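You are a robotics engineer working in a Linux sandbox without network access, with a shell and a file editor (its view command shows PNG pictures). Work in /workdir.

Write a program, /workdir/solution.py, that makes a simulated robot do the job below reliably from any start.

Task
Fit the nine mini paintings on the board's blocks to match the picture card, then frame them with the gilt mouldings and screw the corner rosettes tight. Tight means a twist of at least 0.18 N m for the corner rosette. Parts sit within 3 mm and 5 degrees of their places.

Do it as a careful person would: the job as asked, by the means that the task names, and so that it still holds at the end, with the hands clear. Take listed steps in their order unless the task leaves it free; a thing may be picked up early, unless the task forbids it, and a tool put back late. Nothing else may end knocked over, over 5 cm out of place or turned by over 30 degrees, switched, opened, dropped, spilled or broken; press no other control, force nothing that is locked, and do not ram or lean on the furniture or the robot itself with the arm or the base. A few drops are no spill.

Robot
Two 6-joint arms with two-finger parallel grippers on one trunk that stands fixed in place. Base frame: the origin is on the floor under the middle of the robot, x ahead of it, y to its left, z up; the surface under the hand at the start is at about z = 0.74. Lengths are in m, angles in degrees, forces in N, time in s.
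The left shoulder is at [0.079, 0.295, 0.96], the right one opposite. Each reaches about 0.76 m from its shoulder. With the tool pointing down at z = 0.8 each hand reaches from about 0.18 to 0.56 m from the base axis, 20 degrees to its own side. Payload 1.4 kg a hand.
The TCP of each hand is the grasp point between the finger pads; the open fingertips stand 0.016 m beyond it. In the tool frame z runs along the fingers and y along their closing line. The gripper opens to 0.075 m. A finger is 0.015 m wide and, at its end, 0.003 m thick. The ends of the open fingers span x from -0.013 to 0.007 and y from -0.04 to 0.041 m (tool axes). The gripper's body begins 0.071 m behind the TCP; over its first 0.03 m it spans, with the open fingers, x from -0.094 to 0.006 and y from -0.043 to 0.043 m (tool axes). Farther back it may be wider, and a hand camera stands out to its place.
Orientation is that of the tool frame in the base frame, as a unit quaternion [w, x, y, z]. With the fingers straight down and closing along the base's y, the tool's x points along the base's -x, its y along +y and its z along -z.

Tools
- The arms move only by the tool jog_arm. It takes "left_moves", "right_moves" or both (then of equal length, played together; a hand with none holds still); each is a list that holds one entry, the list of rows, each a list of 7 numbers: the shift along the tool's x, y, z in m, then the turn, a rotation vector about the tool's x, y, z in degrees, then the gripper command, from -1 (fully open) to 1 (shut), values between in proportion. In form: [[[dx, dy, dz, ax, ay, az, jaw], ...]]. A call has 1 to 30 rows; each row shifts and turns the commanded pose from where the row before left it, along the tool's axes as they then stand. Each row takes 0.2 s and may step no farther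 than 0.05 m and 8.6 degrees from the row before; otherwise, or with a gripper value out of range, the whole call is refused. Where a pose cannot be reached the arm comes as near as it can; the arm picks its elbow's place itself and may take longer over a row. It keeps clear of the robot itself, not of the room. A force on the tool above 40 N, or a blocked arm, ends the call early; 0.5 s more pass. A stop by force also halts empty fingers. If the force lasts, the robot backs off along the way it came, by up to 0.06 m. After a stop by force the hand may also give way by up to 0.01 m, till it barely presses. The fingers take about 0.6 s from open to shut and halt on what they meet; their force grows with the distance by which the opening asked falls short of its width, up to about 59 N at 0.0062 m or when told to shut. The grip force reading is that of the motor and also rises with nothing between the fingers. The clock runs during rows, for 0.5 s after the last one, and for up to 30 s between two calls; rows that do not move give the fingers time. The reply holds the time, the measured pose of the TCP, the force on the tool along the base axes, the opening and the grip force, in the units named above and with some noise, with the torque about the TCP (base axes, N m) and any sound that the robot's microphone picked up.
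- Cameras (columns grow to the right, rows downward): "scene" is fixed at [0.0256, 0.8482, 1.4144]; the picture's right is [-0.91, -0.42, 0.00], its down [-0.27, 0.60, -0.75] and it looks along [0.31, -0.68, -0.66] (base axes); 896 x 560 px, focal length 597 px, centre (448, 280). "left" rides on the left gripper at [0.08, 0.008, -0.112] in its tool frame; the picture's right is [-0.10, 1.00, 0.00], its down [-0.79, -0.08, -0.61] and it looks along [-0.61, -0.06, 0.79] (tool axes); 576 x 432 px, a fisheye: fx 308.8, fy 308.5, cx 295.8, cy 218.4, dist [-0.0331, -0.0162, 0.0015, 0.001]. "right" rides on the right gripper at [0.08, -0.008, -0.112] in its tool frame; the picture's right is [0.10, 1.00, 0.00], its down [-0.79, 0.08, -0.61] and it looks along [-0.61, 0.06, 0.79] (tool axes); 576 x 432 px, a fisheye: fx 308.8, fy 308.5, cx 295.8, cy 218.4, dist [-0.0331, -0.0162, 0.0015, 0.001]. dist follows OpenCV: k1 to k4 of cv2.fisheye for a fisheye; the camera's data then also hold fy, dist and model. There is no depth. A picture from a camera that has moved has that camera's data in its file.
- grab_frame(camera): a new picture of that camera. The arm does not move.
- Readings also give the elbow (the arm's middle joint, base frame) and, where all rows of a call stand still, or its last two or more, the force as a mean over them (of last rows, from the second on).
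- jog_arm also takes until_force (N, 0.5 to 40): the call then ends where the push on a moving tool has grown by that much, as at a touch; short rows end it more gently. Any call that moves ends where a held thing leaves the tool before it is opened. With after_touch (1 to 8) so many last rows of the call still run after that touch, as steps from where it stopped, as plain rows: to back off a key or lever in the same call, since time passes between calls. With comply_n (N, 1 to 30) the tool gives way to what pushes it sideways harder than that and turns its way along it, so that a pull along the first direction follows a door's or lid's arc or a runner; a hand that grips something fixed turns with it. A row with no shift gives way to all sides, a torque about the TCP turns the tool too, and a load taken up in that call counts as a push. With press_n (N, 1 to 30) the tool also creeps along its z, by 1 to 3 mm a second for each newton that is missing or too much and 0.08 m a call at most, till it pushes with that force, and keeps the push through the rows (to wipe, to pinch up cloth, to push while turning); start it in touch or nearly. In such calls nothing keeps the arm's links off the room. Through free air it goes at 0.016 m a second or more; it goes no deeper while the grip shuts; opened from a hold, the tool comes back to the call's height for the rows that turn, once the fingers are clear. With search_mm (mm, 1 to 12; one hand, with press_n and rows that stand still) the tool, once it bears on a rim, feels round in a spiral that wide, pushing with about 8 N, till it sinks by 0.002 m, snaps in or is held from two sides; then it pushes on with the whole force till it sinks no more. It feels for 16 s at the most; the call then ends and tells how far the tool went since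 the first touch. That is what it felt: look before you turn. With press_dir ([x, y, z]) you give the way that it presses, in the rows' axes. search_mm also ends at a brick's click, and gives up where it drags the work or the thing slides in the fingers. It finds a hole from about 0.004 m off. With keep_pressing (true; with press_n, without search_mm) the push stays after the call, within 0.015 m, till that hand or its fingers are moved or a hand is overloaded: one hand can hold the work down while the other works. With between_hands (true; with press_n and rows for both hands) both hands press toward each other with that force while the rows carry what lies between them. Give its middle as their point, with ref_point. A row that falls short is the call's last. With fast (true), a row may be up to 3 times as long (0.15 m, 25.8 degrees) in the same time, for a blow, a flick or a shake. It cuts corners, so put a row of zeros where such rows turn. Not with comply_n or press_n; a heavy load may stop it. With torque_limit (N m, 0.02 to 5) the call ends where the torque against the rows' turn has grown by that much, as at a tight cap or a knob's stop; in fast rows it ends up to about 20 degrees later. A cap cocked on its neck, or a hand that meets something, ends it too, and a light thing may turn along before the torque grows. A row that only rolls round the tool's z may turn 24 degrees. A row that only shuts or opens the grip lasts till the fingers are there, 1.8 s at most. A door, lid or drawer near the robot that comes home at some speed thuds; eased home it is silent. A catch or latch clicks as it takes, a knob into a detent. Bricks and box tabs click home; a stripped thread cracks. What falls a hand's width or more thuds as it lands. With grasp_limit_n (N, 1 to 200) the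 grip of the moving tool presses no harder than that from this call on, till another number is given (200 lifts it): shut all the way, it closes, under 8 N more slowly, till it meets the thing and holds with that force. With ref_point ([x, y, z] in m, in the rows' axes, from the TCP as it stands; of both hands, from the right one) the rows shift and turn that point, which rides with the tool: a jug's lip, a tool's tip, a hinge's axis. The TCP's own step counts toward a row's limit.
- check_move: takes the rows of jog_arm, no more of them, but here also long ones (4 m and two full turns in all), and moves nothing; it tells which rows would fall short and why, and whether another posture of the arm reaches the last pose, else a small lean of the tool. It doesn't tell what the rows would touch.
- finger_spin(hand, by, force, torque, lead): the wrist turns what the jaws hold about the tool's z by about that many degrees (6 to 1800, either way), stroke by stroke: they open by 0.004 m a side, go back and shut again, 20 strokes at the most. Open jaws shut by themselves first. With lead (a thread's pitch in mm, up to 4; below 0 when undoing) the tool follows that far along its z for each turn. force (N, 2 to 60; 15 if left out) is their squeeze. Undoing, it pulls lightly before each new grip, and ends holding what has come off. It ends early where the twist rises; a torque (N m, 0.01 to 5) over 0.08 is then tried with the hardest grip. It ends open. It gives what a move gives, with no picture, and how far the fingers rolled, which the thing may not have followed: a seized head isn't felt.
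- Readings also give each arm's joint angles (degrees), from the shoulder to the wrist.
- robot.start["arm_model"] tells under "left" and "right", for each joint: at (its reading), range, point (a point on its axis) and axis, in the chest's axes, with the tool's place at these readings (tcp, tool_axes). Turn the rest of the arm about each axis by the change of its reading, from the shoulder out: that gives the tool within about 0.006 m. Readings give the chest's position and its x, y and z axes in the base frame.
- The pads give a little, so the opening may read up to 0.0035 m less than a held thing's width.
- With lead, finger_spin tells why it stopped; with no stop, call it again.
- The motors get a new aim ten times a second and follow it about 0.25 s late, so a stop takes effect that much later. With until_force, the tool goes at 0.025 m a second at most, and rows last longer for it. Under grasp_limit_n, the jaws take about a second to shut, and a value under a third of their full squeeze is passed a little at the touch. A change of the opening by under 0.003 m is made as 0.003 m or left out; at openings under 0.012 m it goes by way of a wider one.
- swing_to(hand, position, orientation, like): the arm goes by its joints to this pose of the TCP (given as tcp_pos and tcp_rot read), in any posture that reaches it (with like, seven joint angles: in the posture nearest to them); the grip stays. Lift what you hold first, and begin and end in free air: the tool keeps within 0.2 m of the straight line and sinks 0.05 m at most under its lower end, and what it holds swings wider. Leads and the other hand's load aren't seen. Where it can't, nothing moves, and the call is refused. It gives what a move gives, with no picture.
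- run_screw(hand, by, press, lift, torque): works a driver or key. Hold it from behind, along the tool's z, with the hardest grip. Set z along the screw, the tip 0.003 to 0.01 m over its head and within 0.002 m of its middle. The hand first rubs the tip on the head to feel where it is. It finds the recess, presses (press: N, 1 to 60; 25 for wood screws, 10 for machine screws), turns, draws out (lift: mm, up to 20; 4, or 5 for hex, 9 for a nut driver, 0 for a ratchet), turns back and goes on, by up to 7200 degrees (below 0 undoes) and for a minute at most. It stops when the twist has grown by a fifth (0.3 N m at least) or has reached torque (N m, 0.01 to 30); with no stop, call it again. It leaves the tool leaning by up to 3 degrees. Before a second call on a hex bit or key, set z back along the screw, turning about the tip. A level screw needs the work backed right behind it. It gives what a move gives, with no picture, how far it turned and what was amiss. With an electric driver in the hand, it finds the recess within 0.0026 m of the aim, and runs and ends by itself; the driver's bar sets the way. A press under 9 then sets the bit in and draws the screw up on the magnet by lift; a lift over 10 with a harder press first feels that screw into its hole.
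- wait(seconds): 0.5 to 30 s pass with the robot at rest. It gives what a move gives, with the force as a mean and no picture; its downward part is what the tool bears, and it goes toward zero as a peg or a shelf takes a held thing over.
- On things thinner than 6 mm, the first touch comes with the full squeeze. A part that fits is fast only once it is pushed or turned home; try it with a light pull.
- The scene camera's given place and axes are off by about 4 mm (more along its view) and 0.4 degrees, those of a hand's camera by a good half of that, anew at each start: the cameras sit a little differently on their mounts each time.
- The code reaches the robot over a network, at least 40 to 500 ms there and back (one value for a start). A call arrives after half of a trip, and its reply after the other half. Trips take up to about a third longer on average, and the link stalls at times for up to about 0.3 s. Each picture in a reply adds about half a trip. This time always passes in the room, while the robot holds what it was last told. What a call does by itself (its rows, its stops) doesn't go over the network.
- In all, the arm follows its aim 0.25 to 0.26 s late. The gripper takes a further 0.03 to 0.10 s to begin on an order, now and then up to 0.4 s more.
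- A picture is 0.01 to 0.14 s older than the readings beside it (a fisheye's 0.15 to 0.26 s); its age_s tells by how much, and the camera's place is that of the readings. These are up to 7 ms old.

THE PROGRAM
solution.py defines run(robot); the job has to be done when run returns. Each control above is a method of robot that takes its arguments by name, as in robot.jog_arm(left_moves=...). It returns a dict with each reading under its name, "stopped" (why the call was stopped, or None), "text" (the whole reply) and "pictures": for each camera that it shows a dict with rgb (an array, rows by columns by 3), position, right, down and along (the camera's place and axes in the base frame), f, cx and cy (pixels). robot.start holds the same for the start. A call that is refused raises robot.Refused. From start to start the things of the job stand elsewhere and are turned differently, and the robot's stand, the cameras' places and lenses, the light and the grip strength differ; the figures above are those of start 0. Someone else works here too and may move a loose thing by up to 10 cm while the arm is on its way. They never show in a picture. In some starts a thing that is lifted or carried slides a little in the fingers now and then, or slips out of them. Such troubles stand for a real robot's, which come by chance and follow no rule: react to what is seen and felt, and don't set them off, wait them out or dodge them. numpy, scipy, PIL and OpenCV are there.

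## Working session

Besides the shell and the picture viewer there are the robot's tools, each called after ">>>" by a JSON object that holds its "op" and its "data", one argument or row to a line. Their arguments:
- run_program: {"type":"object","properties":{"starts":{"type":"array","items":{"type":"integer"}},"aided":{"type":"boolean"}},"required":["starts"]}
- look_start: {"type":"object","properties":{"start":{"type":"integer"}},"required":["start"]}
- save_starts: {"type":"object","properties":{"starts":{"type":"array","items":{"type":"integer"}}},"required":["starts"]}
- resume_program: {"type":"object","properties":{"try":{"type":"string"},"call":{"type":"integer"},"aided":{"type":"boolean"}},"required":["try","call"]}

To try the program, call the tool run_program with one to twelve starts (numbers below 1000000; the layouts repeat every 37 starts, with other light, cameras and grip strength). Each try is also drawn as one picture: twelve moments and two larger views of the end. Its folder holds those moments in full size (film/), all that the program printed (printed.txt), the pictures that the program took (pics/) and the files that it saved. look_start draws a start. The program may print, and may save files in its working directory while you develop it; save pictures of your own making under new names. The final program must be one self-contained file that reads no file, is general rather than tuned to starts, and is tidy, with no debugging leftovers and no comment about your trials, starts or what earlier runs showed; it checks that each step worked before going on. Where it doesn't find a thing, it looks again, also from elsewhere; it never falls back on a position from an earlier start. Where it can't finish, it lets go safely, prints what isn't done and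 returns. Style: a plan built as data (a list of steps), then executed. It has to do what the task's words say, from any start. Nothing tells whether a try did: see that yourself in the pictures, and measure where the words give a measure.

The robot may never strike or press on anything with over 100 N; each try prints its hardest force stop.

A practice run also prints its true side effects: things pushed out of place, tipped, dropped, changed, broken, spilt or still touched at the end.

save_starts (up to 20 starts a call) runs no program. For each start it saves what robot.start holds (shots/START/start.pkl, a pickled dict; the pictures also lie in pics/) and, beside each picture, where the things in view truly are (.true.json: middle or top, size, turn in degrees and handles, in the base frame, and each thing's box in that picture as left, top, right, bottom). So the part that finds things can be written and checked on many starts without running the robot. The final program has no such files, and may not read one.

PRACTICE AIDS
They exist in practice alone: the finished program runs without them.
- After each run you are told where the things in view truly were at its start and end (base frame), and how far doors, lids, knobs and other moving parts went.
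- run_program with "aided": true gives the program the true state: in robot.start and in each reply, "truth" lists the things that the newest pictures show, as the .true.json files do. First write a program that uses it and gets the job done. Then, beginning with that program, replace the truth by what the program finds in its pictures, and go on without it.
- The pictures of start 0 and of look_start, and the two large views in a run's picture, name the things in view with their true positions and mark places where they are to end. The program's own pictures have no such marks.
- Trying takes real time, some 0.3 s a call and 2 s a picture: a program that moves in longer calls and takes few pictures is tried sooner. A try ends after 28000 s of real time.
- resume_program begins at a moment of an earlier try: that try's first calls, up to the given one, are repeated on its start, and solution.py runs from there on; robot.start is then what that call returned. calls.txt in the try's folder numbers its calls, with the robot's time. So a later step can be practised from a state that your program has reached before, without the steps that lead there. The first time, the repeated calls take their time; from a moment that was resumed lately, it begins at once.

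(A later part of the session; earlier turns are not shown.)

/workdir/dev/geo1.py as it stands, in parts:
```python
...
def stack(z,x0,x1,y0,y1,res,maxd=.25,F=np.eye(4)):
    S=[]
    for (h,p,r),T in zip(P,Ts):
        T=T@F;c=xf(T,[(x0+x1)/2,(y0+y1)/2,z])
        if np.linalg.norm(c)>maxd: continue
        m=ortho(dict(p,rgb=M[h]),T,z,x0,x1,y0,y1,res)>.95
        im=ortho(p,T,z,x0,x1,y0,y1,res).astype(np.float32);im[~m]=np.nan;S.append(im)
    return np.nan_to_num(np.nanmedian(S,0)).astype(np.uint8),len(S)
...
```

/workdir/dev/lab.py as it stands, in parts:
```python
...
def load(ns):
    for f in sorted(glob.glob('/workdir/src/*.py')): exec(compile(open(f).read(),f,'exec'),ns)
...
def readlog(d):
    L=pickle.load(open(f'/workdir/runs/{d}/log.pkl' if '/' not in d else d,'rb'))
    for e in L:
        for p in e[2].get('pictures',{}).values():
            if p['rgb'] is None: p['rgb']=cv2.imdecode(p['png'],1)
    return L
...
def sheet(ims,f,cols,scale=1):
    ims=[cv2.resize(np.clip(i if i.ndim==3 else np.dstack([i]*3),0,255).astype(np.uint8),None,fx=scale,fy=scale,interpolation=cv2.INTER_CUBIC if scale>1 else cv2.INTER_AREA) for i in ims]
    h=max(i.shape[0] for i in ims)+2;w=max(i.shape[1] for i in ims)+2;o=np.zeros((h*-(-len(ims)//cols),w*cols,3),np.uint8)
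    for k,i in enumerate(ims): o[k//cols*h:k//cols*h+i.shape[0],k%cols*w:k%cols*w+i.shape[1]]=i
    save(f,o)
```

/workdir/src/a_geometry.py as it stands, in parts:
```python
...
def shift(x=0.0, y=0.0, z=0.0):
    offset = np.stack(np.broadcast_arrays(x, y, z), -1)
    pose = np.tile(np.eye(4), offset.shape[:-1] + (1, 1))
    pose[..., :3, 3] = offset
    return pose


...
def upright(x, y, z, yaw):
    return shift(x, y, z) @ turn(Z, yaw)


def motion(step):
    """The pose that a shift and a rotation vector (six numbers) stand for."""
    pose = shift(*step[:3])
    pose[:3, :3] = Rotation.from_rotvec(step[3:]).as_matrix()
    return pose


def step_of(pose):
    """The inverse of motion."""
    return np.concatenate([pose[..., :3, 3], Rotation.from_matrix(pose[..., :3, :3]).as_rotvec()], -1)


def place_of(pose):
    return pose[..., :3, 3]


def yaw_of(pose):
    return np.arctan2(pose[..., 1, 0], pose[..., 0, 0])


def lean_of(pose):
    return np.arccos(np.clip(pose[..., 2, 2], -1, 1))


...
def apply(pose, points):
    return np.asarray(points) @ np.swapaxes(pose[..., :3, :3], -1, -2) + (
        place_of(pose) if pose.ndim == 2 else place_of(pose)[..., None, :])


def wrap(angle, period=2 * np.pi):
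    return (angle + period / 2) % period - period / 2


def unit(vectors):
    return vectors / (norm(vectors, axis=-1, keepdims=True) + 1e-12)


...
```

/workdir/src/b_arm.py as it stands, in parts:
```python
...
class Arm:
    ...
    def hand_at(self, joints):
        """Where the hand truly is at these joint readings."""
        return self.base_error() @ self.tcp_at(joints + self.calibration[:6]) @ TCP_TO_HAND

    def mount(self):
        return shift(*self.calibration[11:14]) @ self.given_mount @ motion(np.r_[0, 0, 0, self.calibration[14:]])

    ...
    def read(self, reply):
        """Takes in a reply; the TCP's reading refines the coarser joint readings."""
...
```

View /workdir/tmp/m.png

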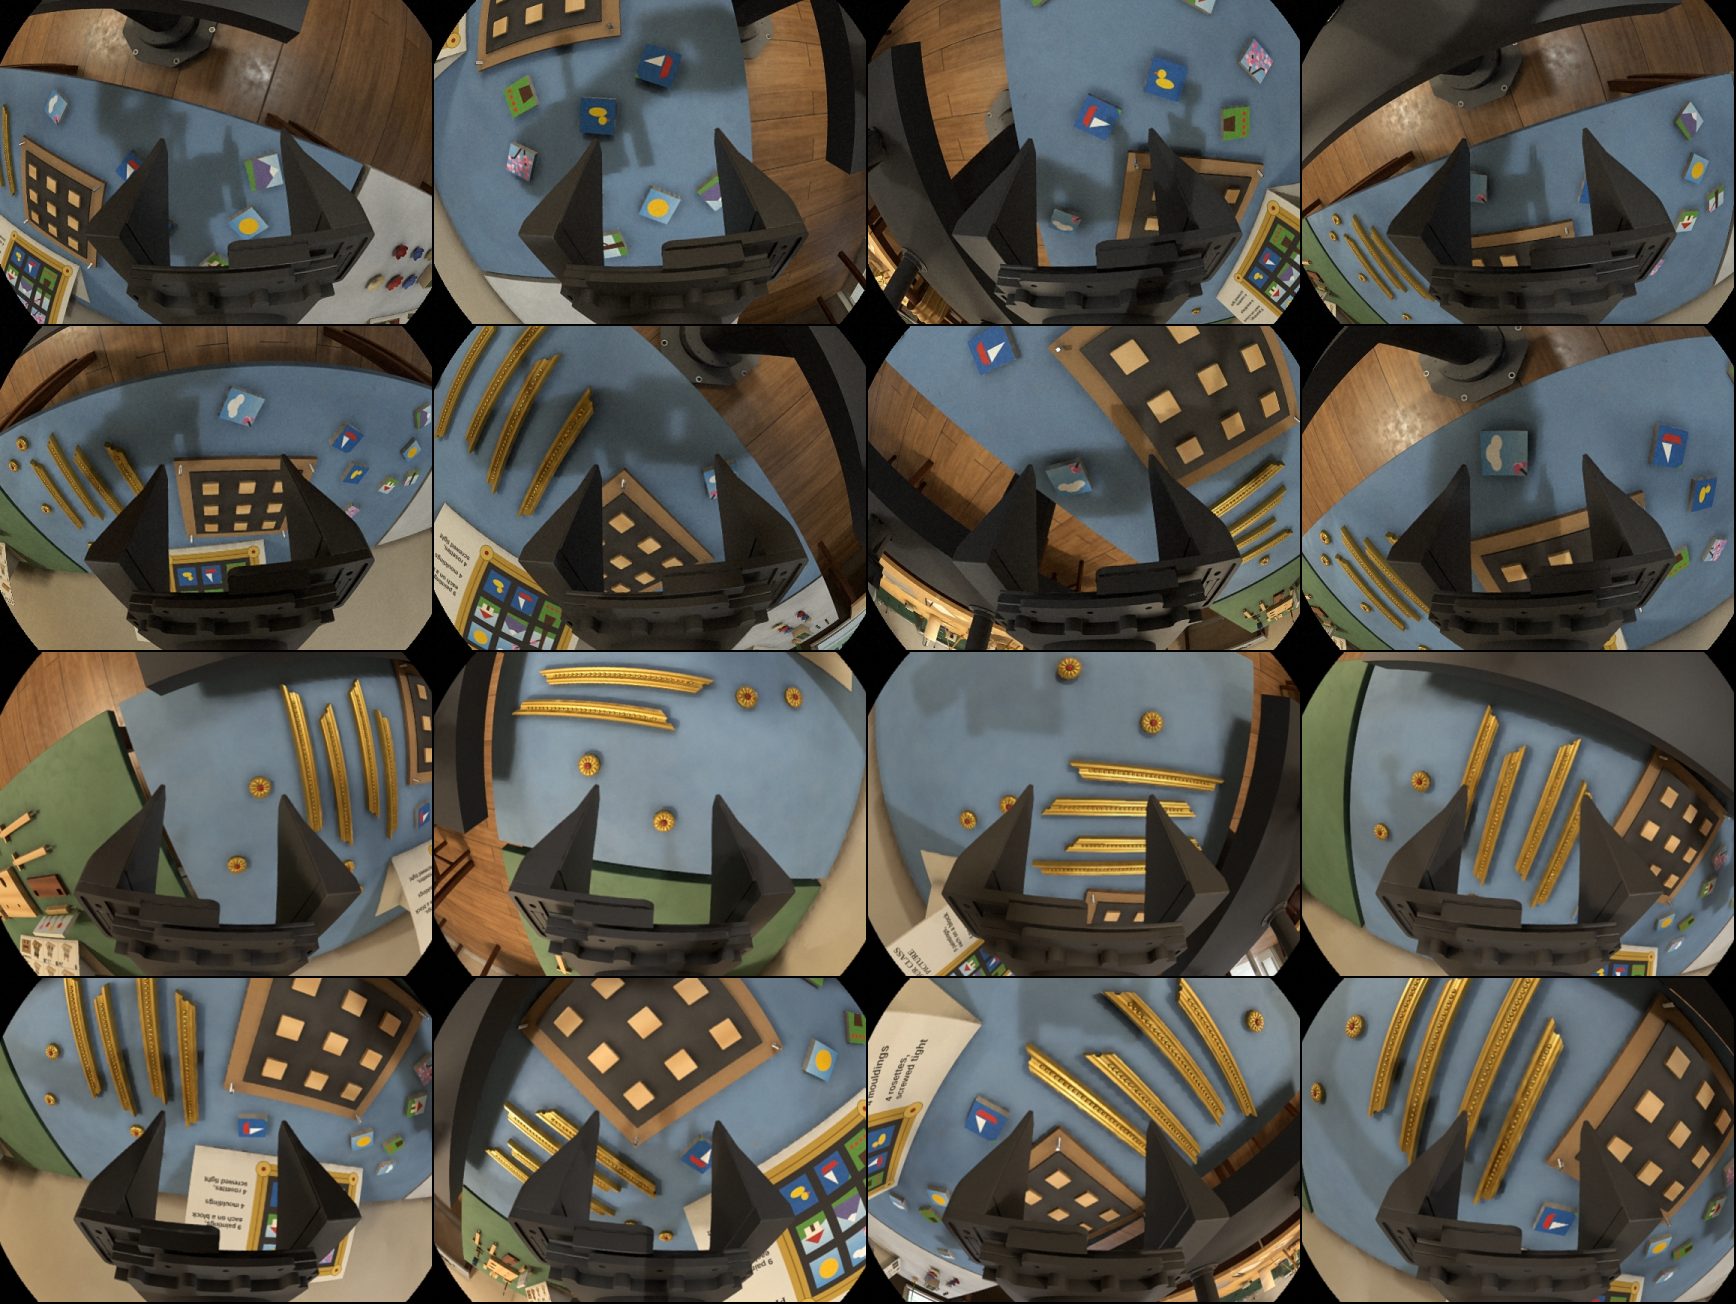

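```bash
cd /workdir; cat > src/c_shapes.py <<'E'
# --------------------------------------------------------------------------------------- shapes
# Each thing's frame lies under its middle, with z up. A shape is a list of upright prisms.

BLUE, WOOD, DARK, BLOCK = (105, 135, 165), (175, 120, 70), (62, 52, 45), (225, 165, 100)
GOLD, RED, WHITE, STEEL = (200, 145, 45), (150, 30, 35), (225, 215, 195), (190, 185, 175)
BOARD_HALF, BOARD_TOP, MAT_HALF, MAT_TOP = 0.127, 0.012, 0.102, 0.016
BLOCK_HALF, BLOCK_TOP, BLOCK_PITCH = 0.014, 0.023, 0.066
STUD_OUT, STUD_RADIUS, STUD_TOP = 0.1147, 0.0025, 0.0335
CELLS = list(product((1, 0, -1), repeat=2))


@dataclass
class Prism:
    """An outline (counter-clockwise) between two heights; colour None stands for any picture."""
    outline: np.ndarray
    bottom: float
    top: object
    colour: tuple
    ground: tuple
    spacing: float = 4 * MM

    def rim(self):
        """Points along the outline, the outward direction at each, and the height of the top there."""
        points, outward, tops = [], [], []
        ends = np.roll(self.outline, -1, 0)
        for start, end, top in zip(self.outline, ends, np.broadcast_to(self.top, len(ends))):
            count = max(1, round(norm(end - start) / self.spacing))
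            points.extend(start + (end - start) * (np.arange(count)[:, None] + 0.5 + (count > 4) * np.linspace(
                0.3, -0.3, count)[:, None]) / count)
            outward.extend([unit(end - start) @ [[0, -1, 0], [1, 0, 0]]] * count)
            tops.extend([top] * count)
        return np.array(points), np.array(outward), np.array(tops)

    def hull(self):
        points = np.vstack([self.outline, self.rim()[0]])
        return np.vstack([np.c_[points, np.full(len(points), z)] for z in (self.bottom, np.max(self.top))])


def box(half_x, half_y=None, x=0.0, y=0.0):
    return np.array([(1, 1), (-1, 1), (-1, -1), (1, -1)]) * (half_x, half_y or half_x) + (x, y)


def disc(radius, x=0.0, y=0.0, sides=24):
    angles = np.arange(sides) * 2 * np.pi / sides
    return np.c_[np.cos(angles), np.sin(angles)] * radius + (x, y)


BOARD = [Prism(box(BOARD_HALF), 0, BOARD_TOP, WOOD, BLUE, 7 * MM),
         Prism(box(MAT_HALF), BOARD_TOP, MAT_TOP, DARK, WOOD, 6 * MM),
         *(Prism(box(BLOCK_HALF, None, i * BLOCK_PITCH, j * BLOCK_PITCH), MAT_TOP, BLOCK_TOP, BLOCK, DARK)
           for i, j in CELLS)]
PAINTING = [Prism(box(0.025), 0, 0.012, None, None, 2 * MM)]
MOULDING = [Prism(np.array([(0.1265, 0.012), (-0.1265, 0.012), (-0.1025, -0.012), (0.1025, -0.012)]),
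                  0, (0.014, 0.011, 0.008, 0.011), GOLD, BLUE, 3 * MM)]
ROSETTE = [Prism(disc(0.016, sides=48), 0, 0.008, GOLD, BLUE), Prism(disc(0.0035), 0.0115, 0.0115, RED, GOLD)]


def finger_points(gap, side):
    """Points whose hull holds one finger, in the hand's frame."""
    return np.array([(-0.004, 0, -0.001), (0.004, 0, -0.001), (-0.004, 0.003, -0.001), (0.004, 0.003, -0.001),
                     (-0.012, 0, 0.076), (-0.012, 0.032, 0.072), (0.06, 0, 0.072), (0.06, 0.025, 0.072)]
                    ) * (1, side, 1) + (0, side * gap / 2, 0)


def palm_points(gap):
    half = max(0.045, gap / 2 + 0.028)
    return np.array(list(product((-0.008, 0.094), (-half, half), (0.074, 0.125))))
E
cat > src/d_vision.py <<'E'
# --------------------------------------------------------------------------------------- vision

OPPONENT = np.array([(0.2, 0.2, 0.2), (0.7, 0, -0.7), (-0.6, 1.2, -0.6)], np.float32).T


@dataclass
class Fit:
    """A pose found in a picture, its covariance, and the number and share of edges that bear it out."""
    pose: np.ndarray
    covariance: np.ndarray
    count: int
    support: float


class View:
    """One picture of a hand camera, with the arm's state at that moment."""

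    def __init__(self, arm, picture):
        self.arm, self.joints, self.lens = arm, arm.joints.copy(), picture
        self.rgb = cv2.GaussianBlur(picture["rgb"].astype(np.float32), (0, 0), 0.6)
        rows, columns = np.indices(self.rgb.shape[:2])
        self.clear = (np.hypot((columns - picture["cx"]) / picture["f"], (rows - picture["cy"]) / picture["fy"]) < 0.93
                      ).astype(np.uint8)
        for points in (finger_points(arm.gap, 1), finger_points(arm.gap, -1), palm_points(arm.gap)):
            self.clear = self.without([apply(self.hand, points)])

    @property
    def hand(self):
        return self.arm.hand_at(self.joints)

    @property
    def camera(self):
        return self.hand @ self.arm.mount()

    def pixels(self, points):
        x, y, z = np.moveaxis(apply(inv(self.camera), points), -1, 0)
        off_axis = np.hypot(x, y) + 1e-12
        angle = np.minimum(np.arctan2(off_axis, z), 1.4)
        scale = angle * np.polyval([*self.lens["dist"][::-1], 1], angle ** 2) / off_axis
        return np.stack([self.lens["f"] * x * scale + self.lens["cx"], self.lens["fy"] * y * scale + self.lens["cy"]], -1)

    def without(self, bodies):
        """The mask of usable pixels, less those that the hulls of these sets of points cover."""
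        clear = self.clear.copy()
        for points in bodies:
            corners = points[cv2.convexHull(self.pixels(points).astype(np.float32), returnPoints=False)[:, 0]]
            border = np.linspace(corners, np.roll(corners, -1, 0), 8, axis=1).reshape(-1, 3)
            border = np.round(self.pixels(border)).astype(np.int32)
            cv2.polylines(cv2.fillPoly(clear, [border], 0), [border], True, 0, 5)
        return clear

    def flatten(self, plane, half, grain, clear=None):
        """The picture as it falls on a plane (columns along its x, rows along its y), and where it is usable."""
        steps = [np.arange(-round(h / grain), round(h / grain) + 1) * grain for h in np.broadcast_to(half, 2)]
        x, y = np.meshgrid(*steps)
        pixels = self.pixels(apply(plane, np.stack([x, y, 0 * x], -1)))
        return sample(self.rgb, pixels), sample(self.clear if clear is None else clear, pixels).astype(np.float32)


def sample(image, pixels):
    return cv2.remap(image, pixels.astype(np.float32), None, cv2.INTER_LINEAR)


def contrasts(rgb, usable, width):
    """Local colour contrast: it hardly depends on exposure, colour cast or shade."""
    def mean(sigma):
        return cv2.GaussianBlur(logs, (0, 0), sigma) / (cv2.GaussianBlur(usable, (0, 0), sigma)[..., None] + 1e-4)
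    logs = np.log(rgb + 8) @ OPPONENT * usable[..., None]
    contrast = 5 * (mean(0.6) - mean(width))
    return contrast / np.sqrt(1 + (contrast ** 2).sum(-1, keepdims=True)) * usable[..., None]


class Pattern:
    """What a thing looks like from above, for finding it roughly anywhere on a plane."""

    def __init__(self, shape, grain, width, art=None):
        self.grain, self.width = grain, width
        self.reach = int(norm(shape[0].outline, axis=1).max() / grain + 2 * width)
        size = 8 * self.reach + 1
        rgb, self.footprint = np.full((size, size, 3), shape[0].ground or BLUE, np.float32), np.zeros((size, size), np.float32)
        for prism in shape:
            corners = np.round(prism.outline / grain * 4).astype(np.int32) + 4 * self.reach
            cv2.fillPoly(self.footprint, [corners], 1)
            if prism.colour:
                cv2.fillPoly(rgb, [corners], prism.colour)
            else:
                x, y, wide, high = cv2.boundingRect(corners)
                rgb[y:y + high, x:x + wide] = cv2.resize(art, (wide, high))
        rgb = cv2.GaussianBlur(rgb, (0, 0), 1.5)[::4, ::4]
        self.footprint = cv2.dilate(self.footprint[::4, ::4], np.ones((2 * int(width) + 1,) * 2))
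        self.contrasts = contrasts(rgb, np.ones_like(self.footprint), width) * self.footprint[..., None]

    def turned(self, yaw):
        warp = cv2.getRotationMatrix2D((self.reach, self.reach), -yaw / DEG, 1)
        return [cv2.warpAffine(layer, warp, self.footprint.shape) for layer in (self.contrasts, self.footprint)]


def search(view, patterns, plane, half, yaws, most=1, clear=None):
    """The best matches of each pattern on a plane: (score up to 1, pattern's index, pose on the plane)."""
    grain, reach = patterns[0].grain, patterns[0].reach
    seen = contrasts(*view.flatten(plane, np.add(half, reach * grain), grain, clear), patterns[0].width)
    scores = np.zeros((len(patterns), len(yaws), seen.shape[0] - 2 * reach, seen.shape[1] - 2 * reach), np.float32)
    for k, yaw in enumerate(yaws):
        turned = [pattern.turned(yaw) for pattern in patterns]
        energy = cv2.matchTemplate((seen ** 2).sum(-1), turned[0][1], cv2.TM_CCORR)
        for index, (wanted, _) in enumerate(turned):
            scores[index, k] = 2 * cv2.matchTemplate(seen, wanted, cv2.TM_CCORR) / (energy + (wanted ** 2).sum())
    matches = []
    for index, score in enumerate(scores):
        best = score.max(0)
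        for _ in range(most):
            row, column = np.unravel_index(best.argmax(), best.shape)
            x, y = (np.array([column, row]) - np.array(best.shape[::-1]) // 2) * grain
            matches.append((float(best[row, column]), index, plane @ upright(x, y, 0, yaws[score[:, row, column].argmax()])))
            cv2.circle(best, (int(column), int(row)), int(0.025 / grain), -1, -1)
    return sorted(matches, key=lambda match: -match[0])


def visible_edges(shape, eye):
    """Edge points that face an eye, their outward directions and the colour steps across them (0: any)."""
    edges = []
    for prism in shape:
        points, outward, tops = prism.rim()
        facing = ((eye[:2] - points) * outward[:, :2]).sum(1) > 0
        step = np.zeros(3)
        if prism.colour and prism.ground:
            change = np.log(np.add(prism.ground, 8) / np.add(prism.colour, 8))
            step = (change - 0.7 * change.mean()) / ((change - 0.7 * change.mean()) @ change)
        steps = np.tile(step, (len(points), 1))
        edges.append(np.c_[points, np.where(facing, prism.bottom, tops), outward, steps])
        if not prism.colour:
            edges.append(np.c_[points, tops, outward, steps][facing])
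    return np.split(np.vstack(edges), 3, axis=1)


class Probes:
    """The picture along short lines across the edges of a shape at a supposed pose."""

    def __init__(self, view, shape, pose, clear, length):
        points, outward, steps = visible_edges(shape, apply(inv(pose), place_of(view.camera)))
        pixels = view.pixels(apply(pose, points))
        along, out = (view.pixels(apply(pose, points + 1e-4 * way)) - pixels for way in (np.cross((0, 0, 1), outward), outward))
        across = unit(along[:, ::-1] * (1, -1))
        across *= np.sign((across * out).sum(1))[:, None]
        self.offsets = np.arange(-length, length + 0.25, 0.5)
        lines = pixels[:, None] + across[:, None] * np.arange(-length - 2, length + 2.25, 0.5)[:, None]
        colours, usable = sample(view.rgb, lines) + 8, sample(clear, lines)
        usable = usable[:, 2:-6] * usable[:, 6:-2]
        self.slopes = np.stack([((view.pixels(apply(pose @ motion(1e-6 * way), points)) - pixels) * across).sum(1) / 1e-6
                                for way in np.eye(6)], 1)
        change = np.log(colours[:, 8:] / colours[:, :-8])
        signed = steps.any(1)[:, None]
        strength = np.where(signed, 2 * (change * steps[:, None]).sum(-1), 5 * norm(change @ OPPONENT, axis=-1) - 0.2)
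        self.strength = np.tanh(np.maximum(strength, 0)) * usable
        self.rise = colours[:, 6:-2] - colours[:, 2:-6]
        self.weights = np.where(signed[..., None], steps[:, None], change @ OPPONENT @ OPPONENT.T) / (colours[:, 8:] + colours[:, :-8])
        self.usable = usable[:, len(self.offsets) // 2] > 0

    def score(self, steps):
        """How well the edges would agree with the picture after each of these small motions."""
        index = np.clip(np.round(2 * (steps @ self.slopes.T - self.offsets[0])), 0, len(self.offsets) - 1).astype(int)
        return self.strength[np.arange(len(self.slopes)), index].sum(1)

    def nearest(self, window):
        """The offset of the edge nearest to each line's middle, in pixels, and its strength."""
        lines = np.arange(len(self.slopes))
        peak = (self.strength * np.exp(-(self.offsets / window) ** 2 / 2)).argmax(1)
        rise = np.maximum((self.rise * self.weights[lines, peak][:, None]).sum(-1), 0) ** 2
        offset = self.offsets[peak]
        for _ in range(4):
            near = rise * np.exp(-((self.offsets - offset[:, None]) / 1.5) ** 2 / 2) + 1e-12
            offset = near @ self.offsets / near.sum(1)
        return offset, self.strength[lines, peak] * self.usable


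def fit(view, shape, guess, spread, clear=None):
    """Fits a shape's edges to a picture. Spread says how far off the guess may be: sideways,
    in height (which moves a thing along the line of sight), in lean and in yaw."""
    clear = view.clear if clear is None else clear
    basis = np.diag(np.array(spread)[[0, 0, 1, 2, 2, 3]])
    sight = unit(apply(inv(guess), place_of(view.camera)))
    basis[:3, 2] = sight / max(sight[2], 0.5) * spread[1]
    prior = inv(basis @ basis.T)
    probes, step = Probes(view, shape, guess, clear, 20), np.zeros(6)
    if probes.usable.sum() < 8:
        return Fit(guess, inv(prior), 0, 0.0)
    draws = np.random.default_rng(0).normal(size=(400, 6))
    for scale in (1, 1, 0.6, 0.4, 0.25, 0.15):
        steps = np.vstack([step, step + scale * draws @ basis.T])
        step = steps[(probes.score(steps) - 0.01 * probes.usable.sum() * ((steps @ prior) * steps).sum(1)).argmax()]
        draws = np.roll(draws, 1, axis=1)
    pose = guess @ motion(step)
    for window in (4, 3, 2, 1.5, 1.5, 1.5):
        probes = Probes(view, shape, pose, clear, 8)
        offset, strength = probes.nearest(window)
        drift, step = step_of(inv(guess) @ pose), np.zeros(6)
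        for _ in range(3):
            weights = strength ** 2 / (1 + ((offset - probes.slopes @ step) / (0.4 * window)) ** 2) ** 2
            covariance = inv(probes.slopes.T * weights @ probes.slopes + prior)
            step = covariance @ (probes.slopes.T * weights @ offset - prior @ drift)
        pose = pose @ motion(step)
    count = int(((abs(offset - probes.slopes @ step) < 1) & (strength > 0.4)).sum())
    return Fit(pose, covariance, count, count / max(probes.usable.sum(), 1))


def calibrate(arms, sightings, board, touches=()):
    """Fits the arms' calibrations and the board's pose to sightings (arm, joints, the board in the camera's
    frame, its covariance) and to touches of the table (arm, joints). Returns the board's pose."""
    jitter = np.diag([0.6 * MM] * 3 + [0.12 * DEG] * 3) ** 2
    groups = []
    for arm in arms:
        own = [sighting[1:] for sighting in sightings if sighting[0] is arm]
        joints, seen, covariance = map(np.array, zip(*own)) if own else (None,) * 3
        groups.append((arm, joints, seen, inv(np.linalg.cholesky(covariance + jitter)) if own else None))

    def errors(values):
        pose, terms = upright(*values[:2], TABLE, values[2]), [values[3:]]
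        for (arm, joints, seen, weights), own in zip(groups, values[3:].reshape(len(arms), -1)):
            arm.calibration = own * CALIBRATION_SPREAD
            if joints is not None:
                misses = step_of(inv(arm.hand_at(joints) @ arm.mount() @ seen) @ pose)
                terms.append((weights @ misses[..., None]).ravel())
        terms.append([(place_of(arm.hand_at(joints))[2] - TABLE) / (0.3 * MM) for arm, joints in touches])
        return np.concatenate(terms)

    start = np.concatenate([[*place_of(board)[:2], yaw_of(board)], *(arm.calibration / CALIBRATION_SPREAD for arm in arms)])
    values = least_squares(errors, start, loss="soft_l1", f_scale=2, x_scale="jac", ftol=1e-4, max_nfev=25).x
    errors(values)
    return upright(*values[:2], TABLE, values[2])
E
cat > dev/vis.py <<'E'
import sys; sys.path.insert(0,'/workdir/dev')
from lab import *
load(globals())
def views_of(d):
    L=readlog(d)
    class Rb: start=L[0][2]
    A={n:Arm(Rb,n) for n in('left','right')};V=[]
    for e in L[1:]:
        name,k,r=e[:3]
        if 'left_tcp_pos' in r:
            for a in A.values(): a.read(r)
        if name=='grab_frame' and k['camera'] in A:
            v=View(A[k['camera']],r['pictures'][k['camera']]);v.truth=r.get('truth');v.gap=A[k['camera']].gap;V.append(v)
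    return A,V,L
def overlay(v,items=(),S=2,clear=None,crop=None):
    im=cv2.resize(v.lens['rgb'],None,fx=S,fy=S,interpolation=cv2.INTER_CUBIC)
    cs,_=cv2.findContours(cv2.resize(v.clear if clear is None else clear,None,fx=S,fy=S),cv2.RETR_LIST,cv2.CHAIN_APPROX_NONE);cv2.drawContours(im,cs,-1,(255,0,255),1)
    for sh,T in items:
        P=visible_edges(sh,apply(inv(T),place_of(v.camera)))[0]
        for u in (v.pixels(apply(T,P))+.5)*S-.5: cv2.circle(im,tuple(np.round(u*16).astype(int)),12,(0,255,0),-1,cv2.LINE_AA,4)
    if crop is not None:
        c=np.round(v.pixels(np.array(crop[0]))*S).astype(int);h=crop[1]*S;im=cv2.copyMakeBorder(im,h,h,h,h,0);c=np.clip(c,0,[576*S,432*S]);im=im[c[1]:c[1]+2*h,c[0]:c[0]+2*h]
    return im
def truth_of(s):
    th={}
    for c in ('scene','left','right'):
        for t in json.load(open(f'/workdir/shots/{s%37}/pics/000_{c}.true.json'))['things']: th[(t['name'],tuple(t['centre']))]=t
    return list(th.values())
def tpose(t): return upright(*t['centre'][:2],t['foot_top_z'][0],t['yaw']*DEG)
E
cat > dev/t1.py <<'E'
from vis import *
pat=Pattern(BOARD,3*MM,4);ims=[]
for d,s in(('012_start27',27),('012_start20',20),('012_start1',1)):
    A,V,L=views_of(d);B=tpose(truth_of(s)[0]);S=[]
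    for v in V:
        t=time.time();sc,_,T=search(v,[pat],shift(.43,.04,TABLE+MAT_TOP),(.2,.17),np.arange(-45,45,5)*DEG)[0];T=T@shift(z=-MAT_TOP);t1=time.time()
        f=fit(v,BOARD,T,(4*MM,12*MM,3*DEG,3*DEG));f=fit(v,BOARD,f.pose,(2*MM,8*MM,3*DEG,2*DEG))
        print(v.arm.name,'%.2f'%sc,(place_of(T)-place_of(B))*1e3,f.count,'%.2f'%f.support,(place_of(f.pose)-place_of(B))*1e3,'%.1f'%(lean_of(f.pose)/DEG),'t %.2f %.2f'%(t1-t,time.time()-t1))
        if s==20: ims.append(overlay(v,[(BOARD,f.pose)],1))
sheet(ims[:12],'tmp/m.png',3)
E
cd dev; python3 t1.py 2>&1 | sed 's/  */ /g'; mv -f tmp/m.png ../tmp/m.png 2>/dev/null; cd ..; python3 dev/t1.py >/dev/null
```

```text
left 0.34 [-10. 16. 0.] 273 0.66 [-2.35 9.11 -5.26] 4.1 t 0.32 0.30
left 0.37 [-1. 7. 0.] 104 0.62 [ 3.1 4.85 -3.36] 3.8 t 0.31 0.31
left 0.22 [ 5. -5. 0.] 68 0.76 [ 12.01 -18.13 -10.62] 2.5 t 0.27 0.17
left 0.10 [-325. -170. 0.] 61 0.14 [-324.77 -175.22 -4.16] 6.8 t 0.21 0.17
left 0.35 [ 53. -35. 0.] 343 0.79 [ 4.56 -27.16 19.73] 3.9 t 0.21 0.19
left 0.26 [ 2. -17. 0.] 72 0.67 [ 0.48 -21.75 6.77] 4.2 t 0.25 0.17
left 0.46 [ 8. -26. 0.] 258 0.78 [ 10.45 -15.26 14.41] 4.4 t 0.45 0.26
left 0.13 [ -7. -71. 0.] 40 1.00 [ 4.1 -75.05 -8.02] 2.0 t 0.26 0.19
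left 0.22 [-40. -8. 0.] 190 0.41 [-54.42 -11.5 14.02] 4.4 t 0.32 0.30
right 0.24 [ 23. -29. 0.] 125 0.37 [ -1.83 -50.91 16.15] 2.2 t 0.34 0.28
right 0.24 [ -88. -155. 0.] 70 0.61 [ -86.73 -148.15 -9.54] 1.6 t 0.34 0.26
right 0.14 [-151. -89. 0.] 43 0.48 [-152.08 -67.77 -18.03] 2.1 t 0.33 0.29
right 0.16 [-202. -167. 0.] 41 0.14 [-203.6 -165.56 -6.31] 4.0 t 0.30 0.25
right 0.50 [-19. 10. 0.] 283 0.76 [-12.9 12.09 -3. ] 2.9 t 0.27 0.24
right 0.56 [-10. 13. 0.] 250 0.77 [-10.23 12.18 -0. ] 3.6 t 0.28 0.26
right 0.41 [ 5. 19. 0.] 283 0.74 [0.74 8.3 6.77] 2.6 t 0.29 0.24
right 0.24 [-181. -209. 0.] 73 0.18 [-177.01 -216.85 2.45] 6.7 t 0.26 0.25
right 0.36 [-4. 13. 0.] 293 0.68 [-4.66 11.12 3.07] 2.3 t 0.29 0.25
left 0.56 [24. 7. 0.] 342 0.71 [27.71 0.48 -7.06] 0.5 t 0.27 0.24
left 0.19 [27. -2. 0.] 40 0.69 [27.23 -8.15 -4.75] 1.5 t 0.28 0.24
left 0.33 [ 9. -5. 0.] 105 0.74 [ 9.9 -9.51 3.61] 0.9 t 0.27 0.22
left 0.60 [ 3. -8. 0.] 308 0.77 [ 3.89 -7.22 -3.18] 0.6 t 0.27 0.25
left 0.51 [ -9. -20. 0.] 331 0.85 [ -6.3 -21.03 -6.64] 3.5 t 0.28 0.25
left 0.56 [ -9. -20. 0.] 272 0.69 [-10.62 -16.27 -7.37] 2.5 t 0.26 0.24
left 0.60 [-3. -8. 0.] 284 0.73 [ -5.12 -10.66 -4.28] 1.5 t 0.28 0.24
left 0.59 [ -6. -14. 0.] 344 0.86 [ -4.93 -13.2 -4.13] 1.1 t 0.28 0.24
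left 0.34 [ -9. -23. 0.] 134 0.93 [ -7.49 -24.44 -4.81] 3.8 t 0.26 0.25
right 0.23 [ -24. -140. 0.] 87 0.28 [ -17.77 -125.82 -10.21] 4.1 t 0.29 0.25
right 0.25 [ 69. -206. 0.] 63 0.50 [ 67.84 -200.59 -11.05] 3.9 t 0.28 0.24
right 0.18 [ 63. -83. 0.] 47 0.98 [ 57. -57.75 -20.23] 1.9 t 0.28 0.24
right 0.39 [-12. 40. 0.] 240 0.68 [-10.96 14.25 15.88] 2.7 t 0.28 0.25
right 0.55 [ 0. 28. 0.] 349 0.83 [-7.98 19.04 10.94] 2.3 t 0.28 0.23
right 0.68 [ 0. 16. 0.] 360 0.89 [-1.62 16.53 8.17] 3.7 t 0.29 0.26
right 0.23 [-9. 4. 0.] 61 0.49 [-6.55 5.18 4.24] 2.7 t 0.29 0.24
right 0.39 [-9. 31. 0.] 244 0.63 [-8.52 10.6 11.06] 2.9 t 0.27 0.25
right 0.44 [ 0. 25. 0.] 278 0.90 [-5.2 8.46 8.23] 2.6 t 0.28 0.25
left 0.50 [-41. -17. 0.] 263 0.70 [-41.99 -9.79 6.49] 2.3 t 0.29 0.24
left 0.15 [-29. 10. 0.] 39 0.95 [-28.43 1.74 -5.86] 2.0 t 0.32 0.31
left 0.33 [-23. 16. 0.] 109 0.76 [-24.47 9.04 3.89] 2.1 t 0.26 0.28
left 0.63 [-20. -8. 0.] 276 0.85 [-20.78 -8.73 -0.31] 1.8 t 0.27 0.27
left 0.75 [4. 1. 0.] 394 0.81 [2.81 1.23 1.35] 2.0 t 0.27 0.23
left 0.67 [13. -2. 0.] 299 0.81 [12.33 -1.59 1.4 ] 0.3 t 0.32 0.22
left 0.60 [-2. 7. 0.] 299 0.70 [-0.89 8.66 -0.08] 1.2 t 0.22 0.17
left 0.68 [-5. 1. 0.] 352 0.87 [-5.38 0.24 1.5 ] 1.3 t 0.23 0.18
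left 0.39 [10. 13. 0.] 214 0.83 [7.5 9.31 1.38] 2.8 t 0.18 0.23
right 0.33 [ -2. -56. 0.] 121 0.44 [ 6.11 -36.59 -14. ] 2.8 t 0.22 0.17
right 0.23 [ 13. -182. 0.] 67 0.52 [ 10.36 -177.01 -12.92] 6.2 t 0.21 0.20
right 0.20 [ 61. -107. 0.] 70 0.46 [ 60.22 -91.81 -14.68] 2.4 t 0.26 0.20
right 0.42 [ -5. -14. 0.] 184 0.88 [-4.02 -6.25 -8.47] 2.1 t 0.22 0.16
right 0.61 [-2. -8. 0.] 420 0.82 [-0.12 -7.25 -7.27] 2.0 t 0.23 0.18
right 0.63 [-5. -5. 0.] 417 0.87 [-5.6 -5.79 -5.19] 2.2 t 0.21 0.18
right 0.38 [ 4. -5. 0.] 123 0.54 [ 4.65 -0.62 -2.98] 0.5 t 0.30 0.27
right 0.56 [ 1. -8. 0.] 279 0.78 [-0.42 -6.59 -5.65] 2.3 t 0.34 0.29
right 0.45 [ 1. -2. 0.] 311 0.79 [ 3.36 -0.12 -5.41] 1.7 t 0.34 0.27
```

View /workdir/tmp/m.png

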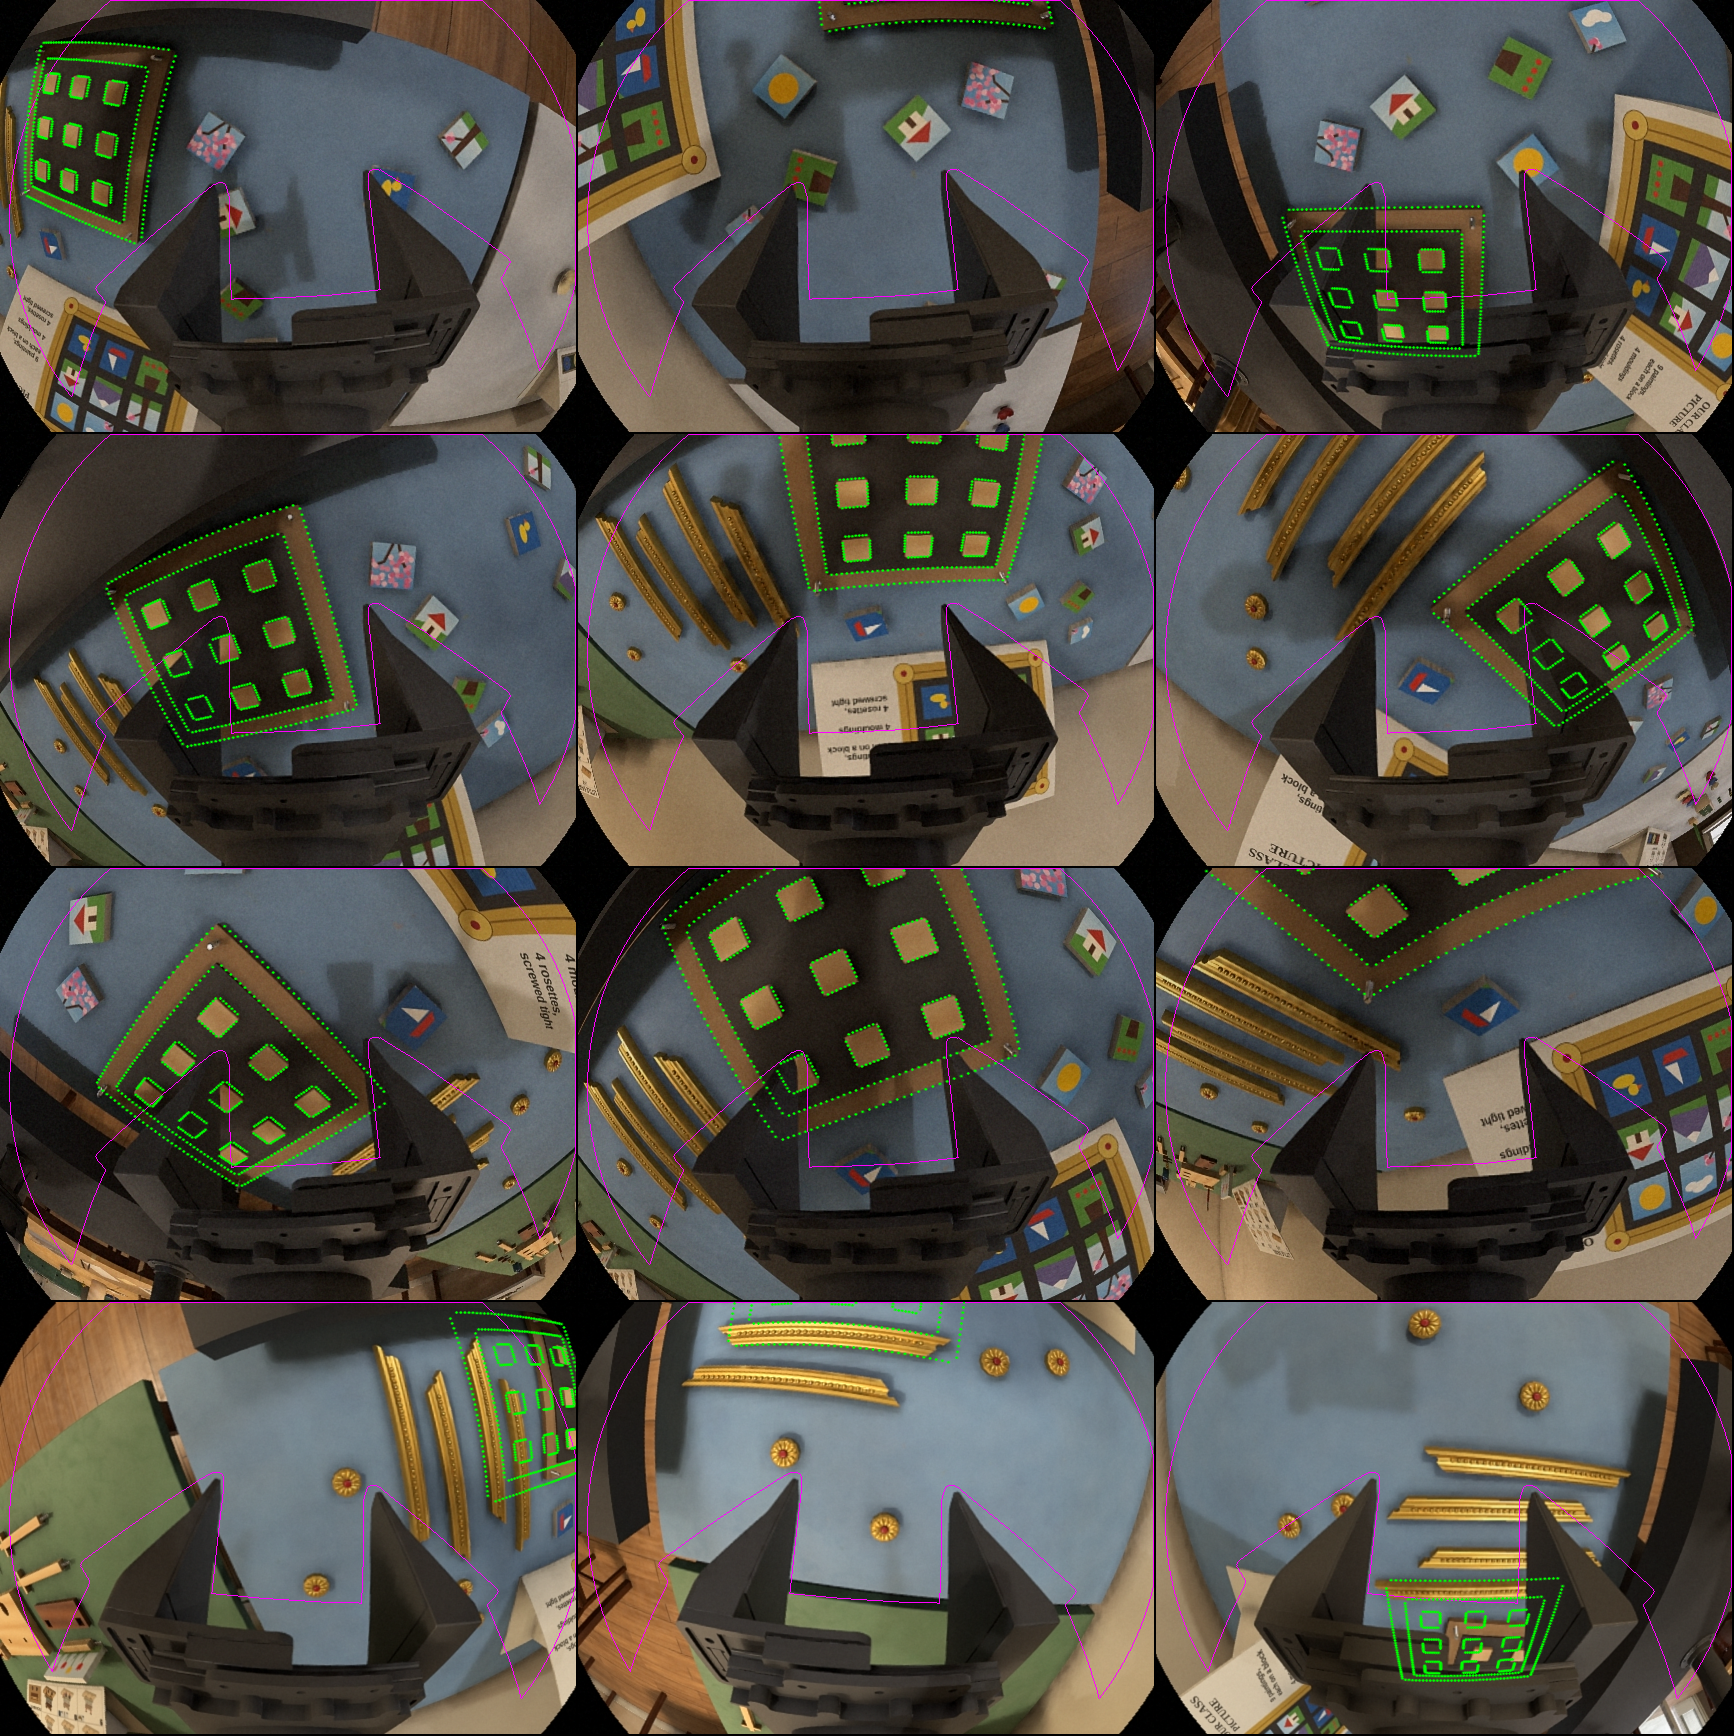

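```bash
cd /workdir; cat >> dev/vis.py <<'E'
def calibrated(d,s,verbose=False):
    f=f'/workdir/tmp/cal_{d}.pkl';A,V,L=views_of(d)
    if os.path.exists(f):
        c,B=pickle.load(open(f,'rb'))
        for n in A: A[n].calibration=c[n]
    else:
        pat=Pattern(BOARD,3*MM,4);B=tpose(truth_of(s)[0]);B=upright(*place_of(B),wrap(yaw_of(B),QUARTER));S=[]
        for v in V:
            T=search(v,[pat],shift(*place_of(B)[:2],TABLE+MAT_TOP),(.06,.06),yaw_of(B)+np.arange(-10,11,5)*DEG)[0][2]@shift(z=-MAT_TOP)
            g=fit(v,BOARD,T,(4*MM,12*MM,3*DEG,3*DEG));g=fit(v,BOARD,g.pose,(2*MM,8*MM,3*DEG,2*DEG))
            if g.count>150 and g.support>.6: S.append((v.arm,v.joints,inv(v.camera)@g.pose,g.covariance))
        t=time.time();B=calibrate(list(A.values()),S,B);print('cal t',time.time()-t,len(S))
        E=np.array([step_of(inv(a.hand_at(q)@a.mount()@T)@B) for a,q,T,c in S])/([MM]*3+[DEG]*3);print('rms',np.sqrt((E**2).mean(0)),'board',(place_of(B)-place_of(tpose(truth_of(s)[0])))*1e3)
        for a in A.values(): print(a.calibration/([DEG]*6+[MM]*3+[DEG]*2+[MM]*3+[DEG]*3))
        pickle.dump(({n:a.calibration for n,a in A.items()},B),open(f,'wb'))
    for v in V:
        g=v.arm.gap;j=v.arm.joints;v.arm.gap=v.gap;v.arm.joints=v.joints;View.__init__(v,v.arm,v.lens);v.arm.gap=g;v.arm.joints=j
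    return A,V,B
def ray(v,uv):
    x=(uv[0]-v.lens['cx'])/v.lens['f'];y=(uv[1]-v.lens['cy'])/v.lens['fy'];r=np.hypot(x,y);t=r
    for _ in range(20): t=r/np.polyval([*v.lens['dist'][::-1],1],t*t)
    return np.array([x/r*np.sin(t),y/r*np.sin(t),np.cos(t)])
E
cat > dev/t2.py <<'E'
from vis import *
ims=[]
for d,s in(('012_start27',27),('012_start20',20),('012_start1',1)):
    A,V,B=calibrated(d,s)
    for n in A:
        vs=[v for v in V if v.arm.name==n];v=vs[0]
        m=np.max([w.lens['rgb'] for w in vs],0);v.lens=dict(v.lens,rgb=m)
        im=overlay(v,S=2)[300:800,140:1040]
        if s!=20: ims.append(im)
        if s==27:
            M=v.arm.mount()
            # grid of hand-frame points on z=.07 plane
            for uv in ([(115,305),(480,305),(150,345),(260,343),(300,310),(440,300),(175,400),(430,420)] if n=='left' else []):
                r=M[:3,:3]@ray(v,uv);print(uv,[((M[:3,3]+r*(z-M[2,3])/r[2])*1e3).round(0) for z in(.06,.07,.08)])
sheet(ims,'tmp/m.png',2)
E
python3 dev/t2.py | sed 's/  */ /g'
```

```text
cal t 0.658588171005249 7
rms [0.34 0.31 0.35 0.18 0.22 0.09] board [-10.96 7.19 0. ]
[ 1.54 0.46 1.25 2.73 1.39 -0.61 1.18 0.14 0.86 0.03 -0.57 1.81 0.28 0.24 -0.13 -0.09 -0.09]
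[ 1.63 0.34 1.35 -0.57 2.75 0.46 -1.18 -0.14 1.33 0.2 -0.14 2.31 1.15 3.16 -0.15 -0.07 -0.09]
(115, 305) [array([ 17., -83., 60.]), array([ 3., -69., 70.]), array([-11., -56., 80.])]
(480, 305) [array([33., 82., 60.]), array([16., 71., 70.]), array([ 0., 60., 80.])]
(150, 345) [array([ 52., -81., 60.]), array([ 33., -68., 70.]), array([ 14., -55., 80.])]
(260, 343) [array([ 44., -20., 60.]), array([ 26., -16., 70.]), array([ 8., -12., 80.])]
(300, 310) [array([19., 0., 60.]), array([ 5., 2., 70.]), array([-10., 3., 80.])]
(440, 300) [array([22., 57., 60.]), array([ 8., 50., 70.]), array([-7., 43., 80.])]
(175, 400) [array([ 150., -112., 60.]), array([117., -94., 70.]), array([ 83., -76., 80.])]
(430, 420) [array([278., 127., 60.]), array([226., 110., 70.]), array([174., 92., 80.])]
cal t 0.5321824550628662 11
rms [0.63 0.94 0.66 0.21 0.24 0.14] board [-6.33 -0.58 0. ]
[-0.79 0.56 -0.23 1.44 -1.14 4.01 -0.49 -1.94 -5.9 -0.07 -1. -1.26 3.34 6.41 -0.22 0.32 0.16]
[-0.48 0.58 0.34 2.07 0.69 2.57 0.49 1.94 -3.83 -0.11 -0.18 -0.93 -2.66 2.39 -0.44 -0.14 0.02]
cal t 0.5174462795257568 12
rms [0.66 0.96 0.96 0.3 0.31 0.15] board [ 3.76 -3.78 0. ]
[ 0.21 0.62 0.6 -1.56 1.02 -5.33 0.15 1.11 -0.09 0.27 -0.76 0.26 1.23 2.43 -0.52 0.09 -0.03]
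[ 0.18 0.25 1.1 -2.2 0.49 -0.72 -0.15 -1.11 -0.23 -0.15 -0.45 -2.03 0.1 10.39 -0.5 0.16 0.11]
```

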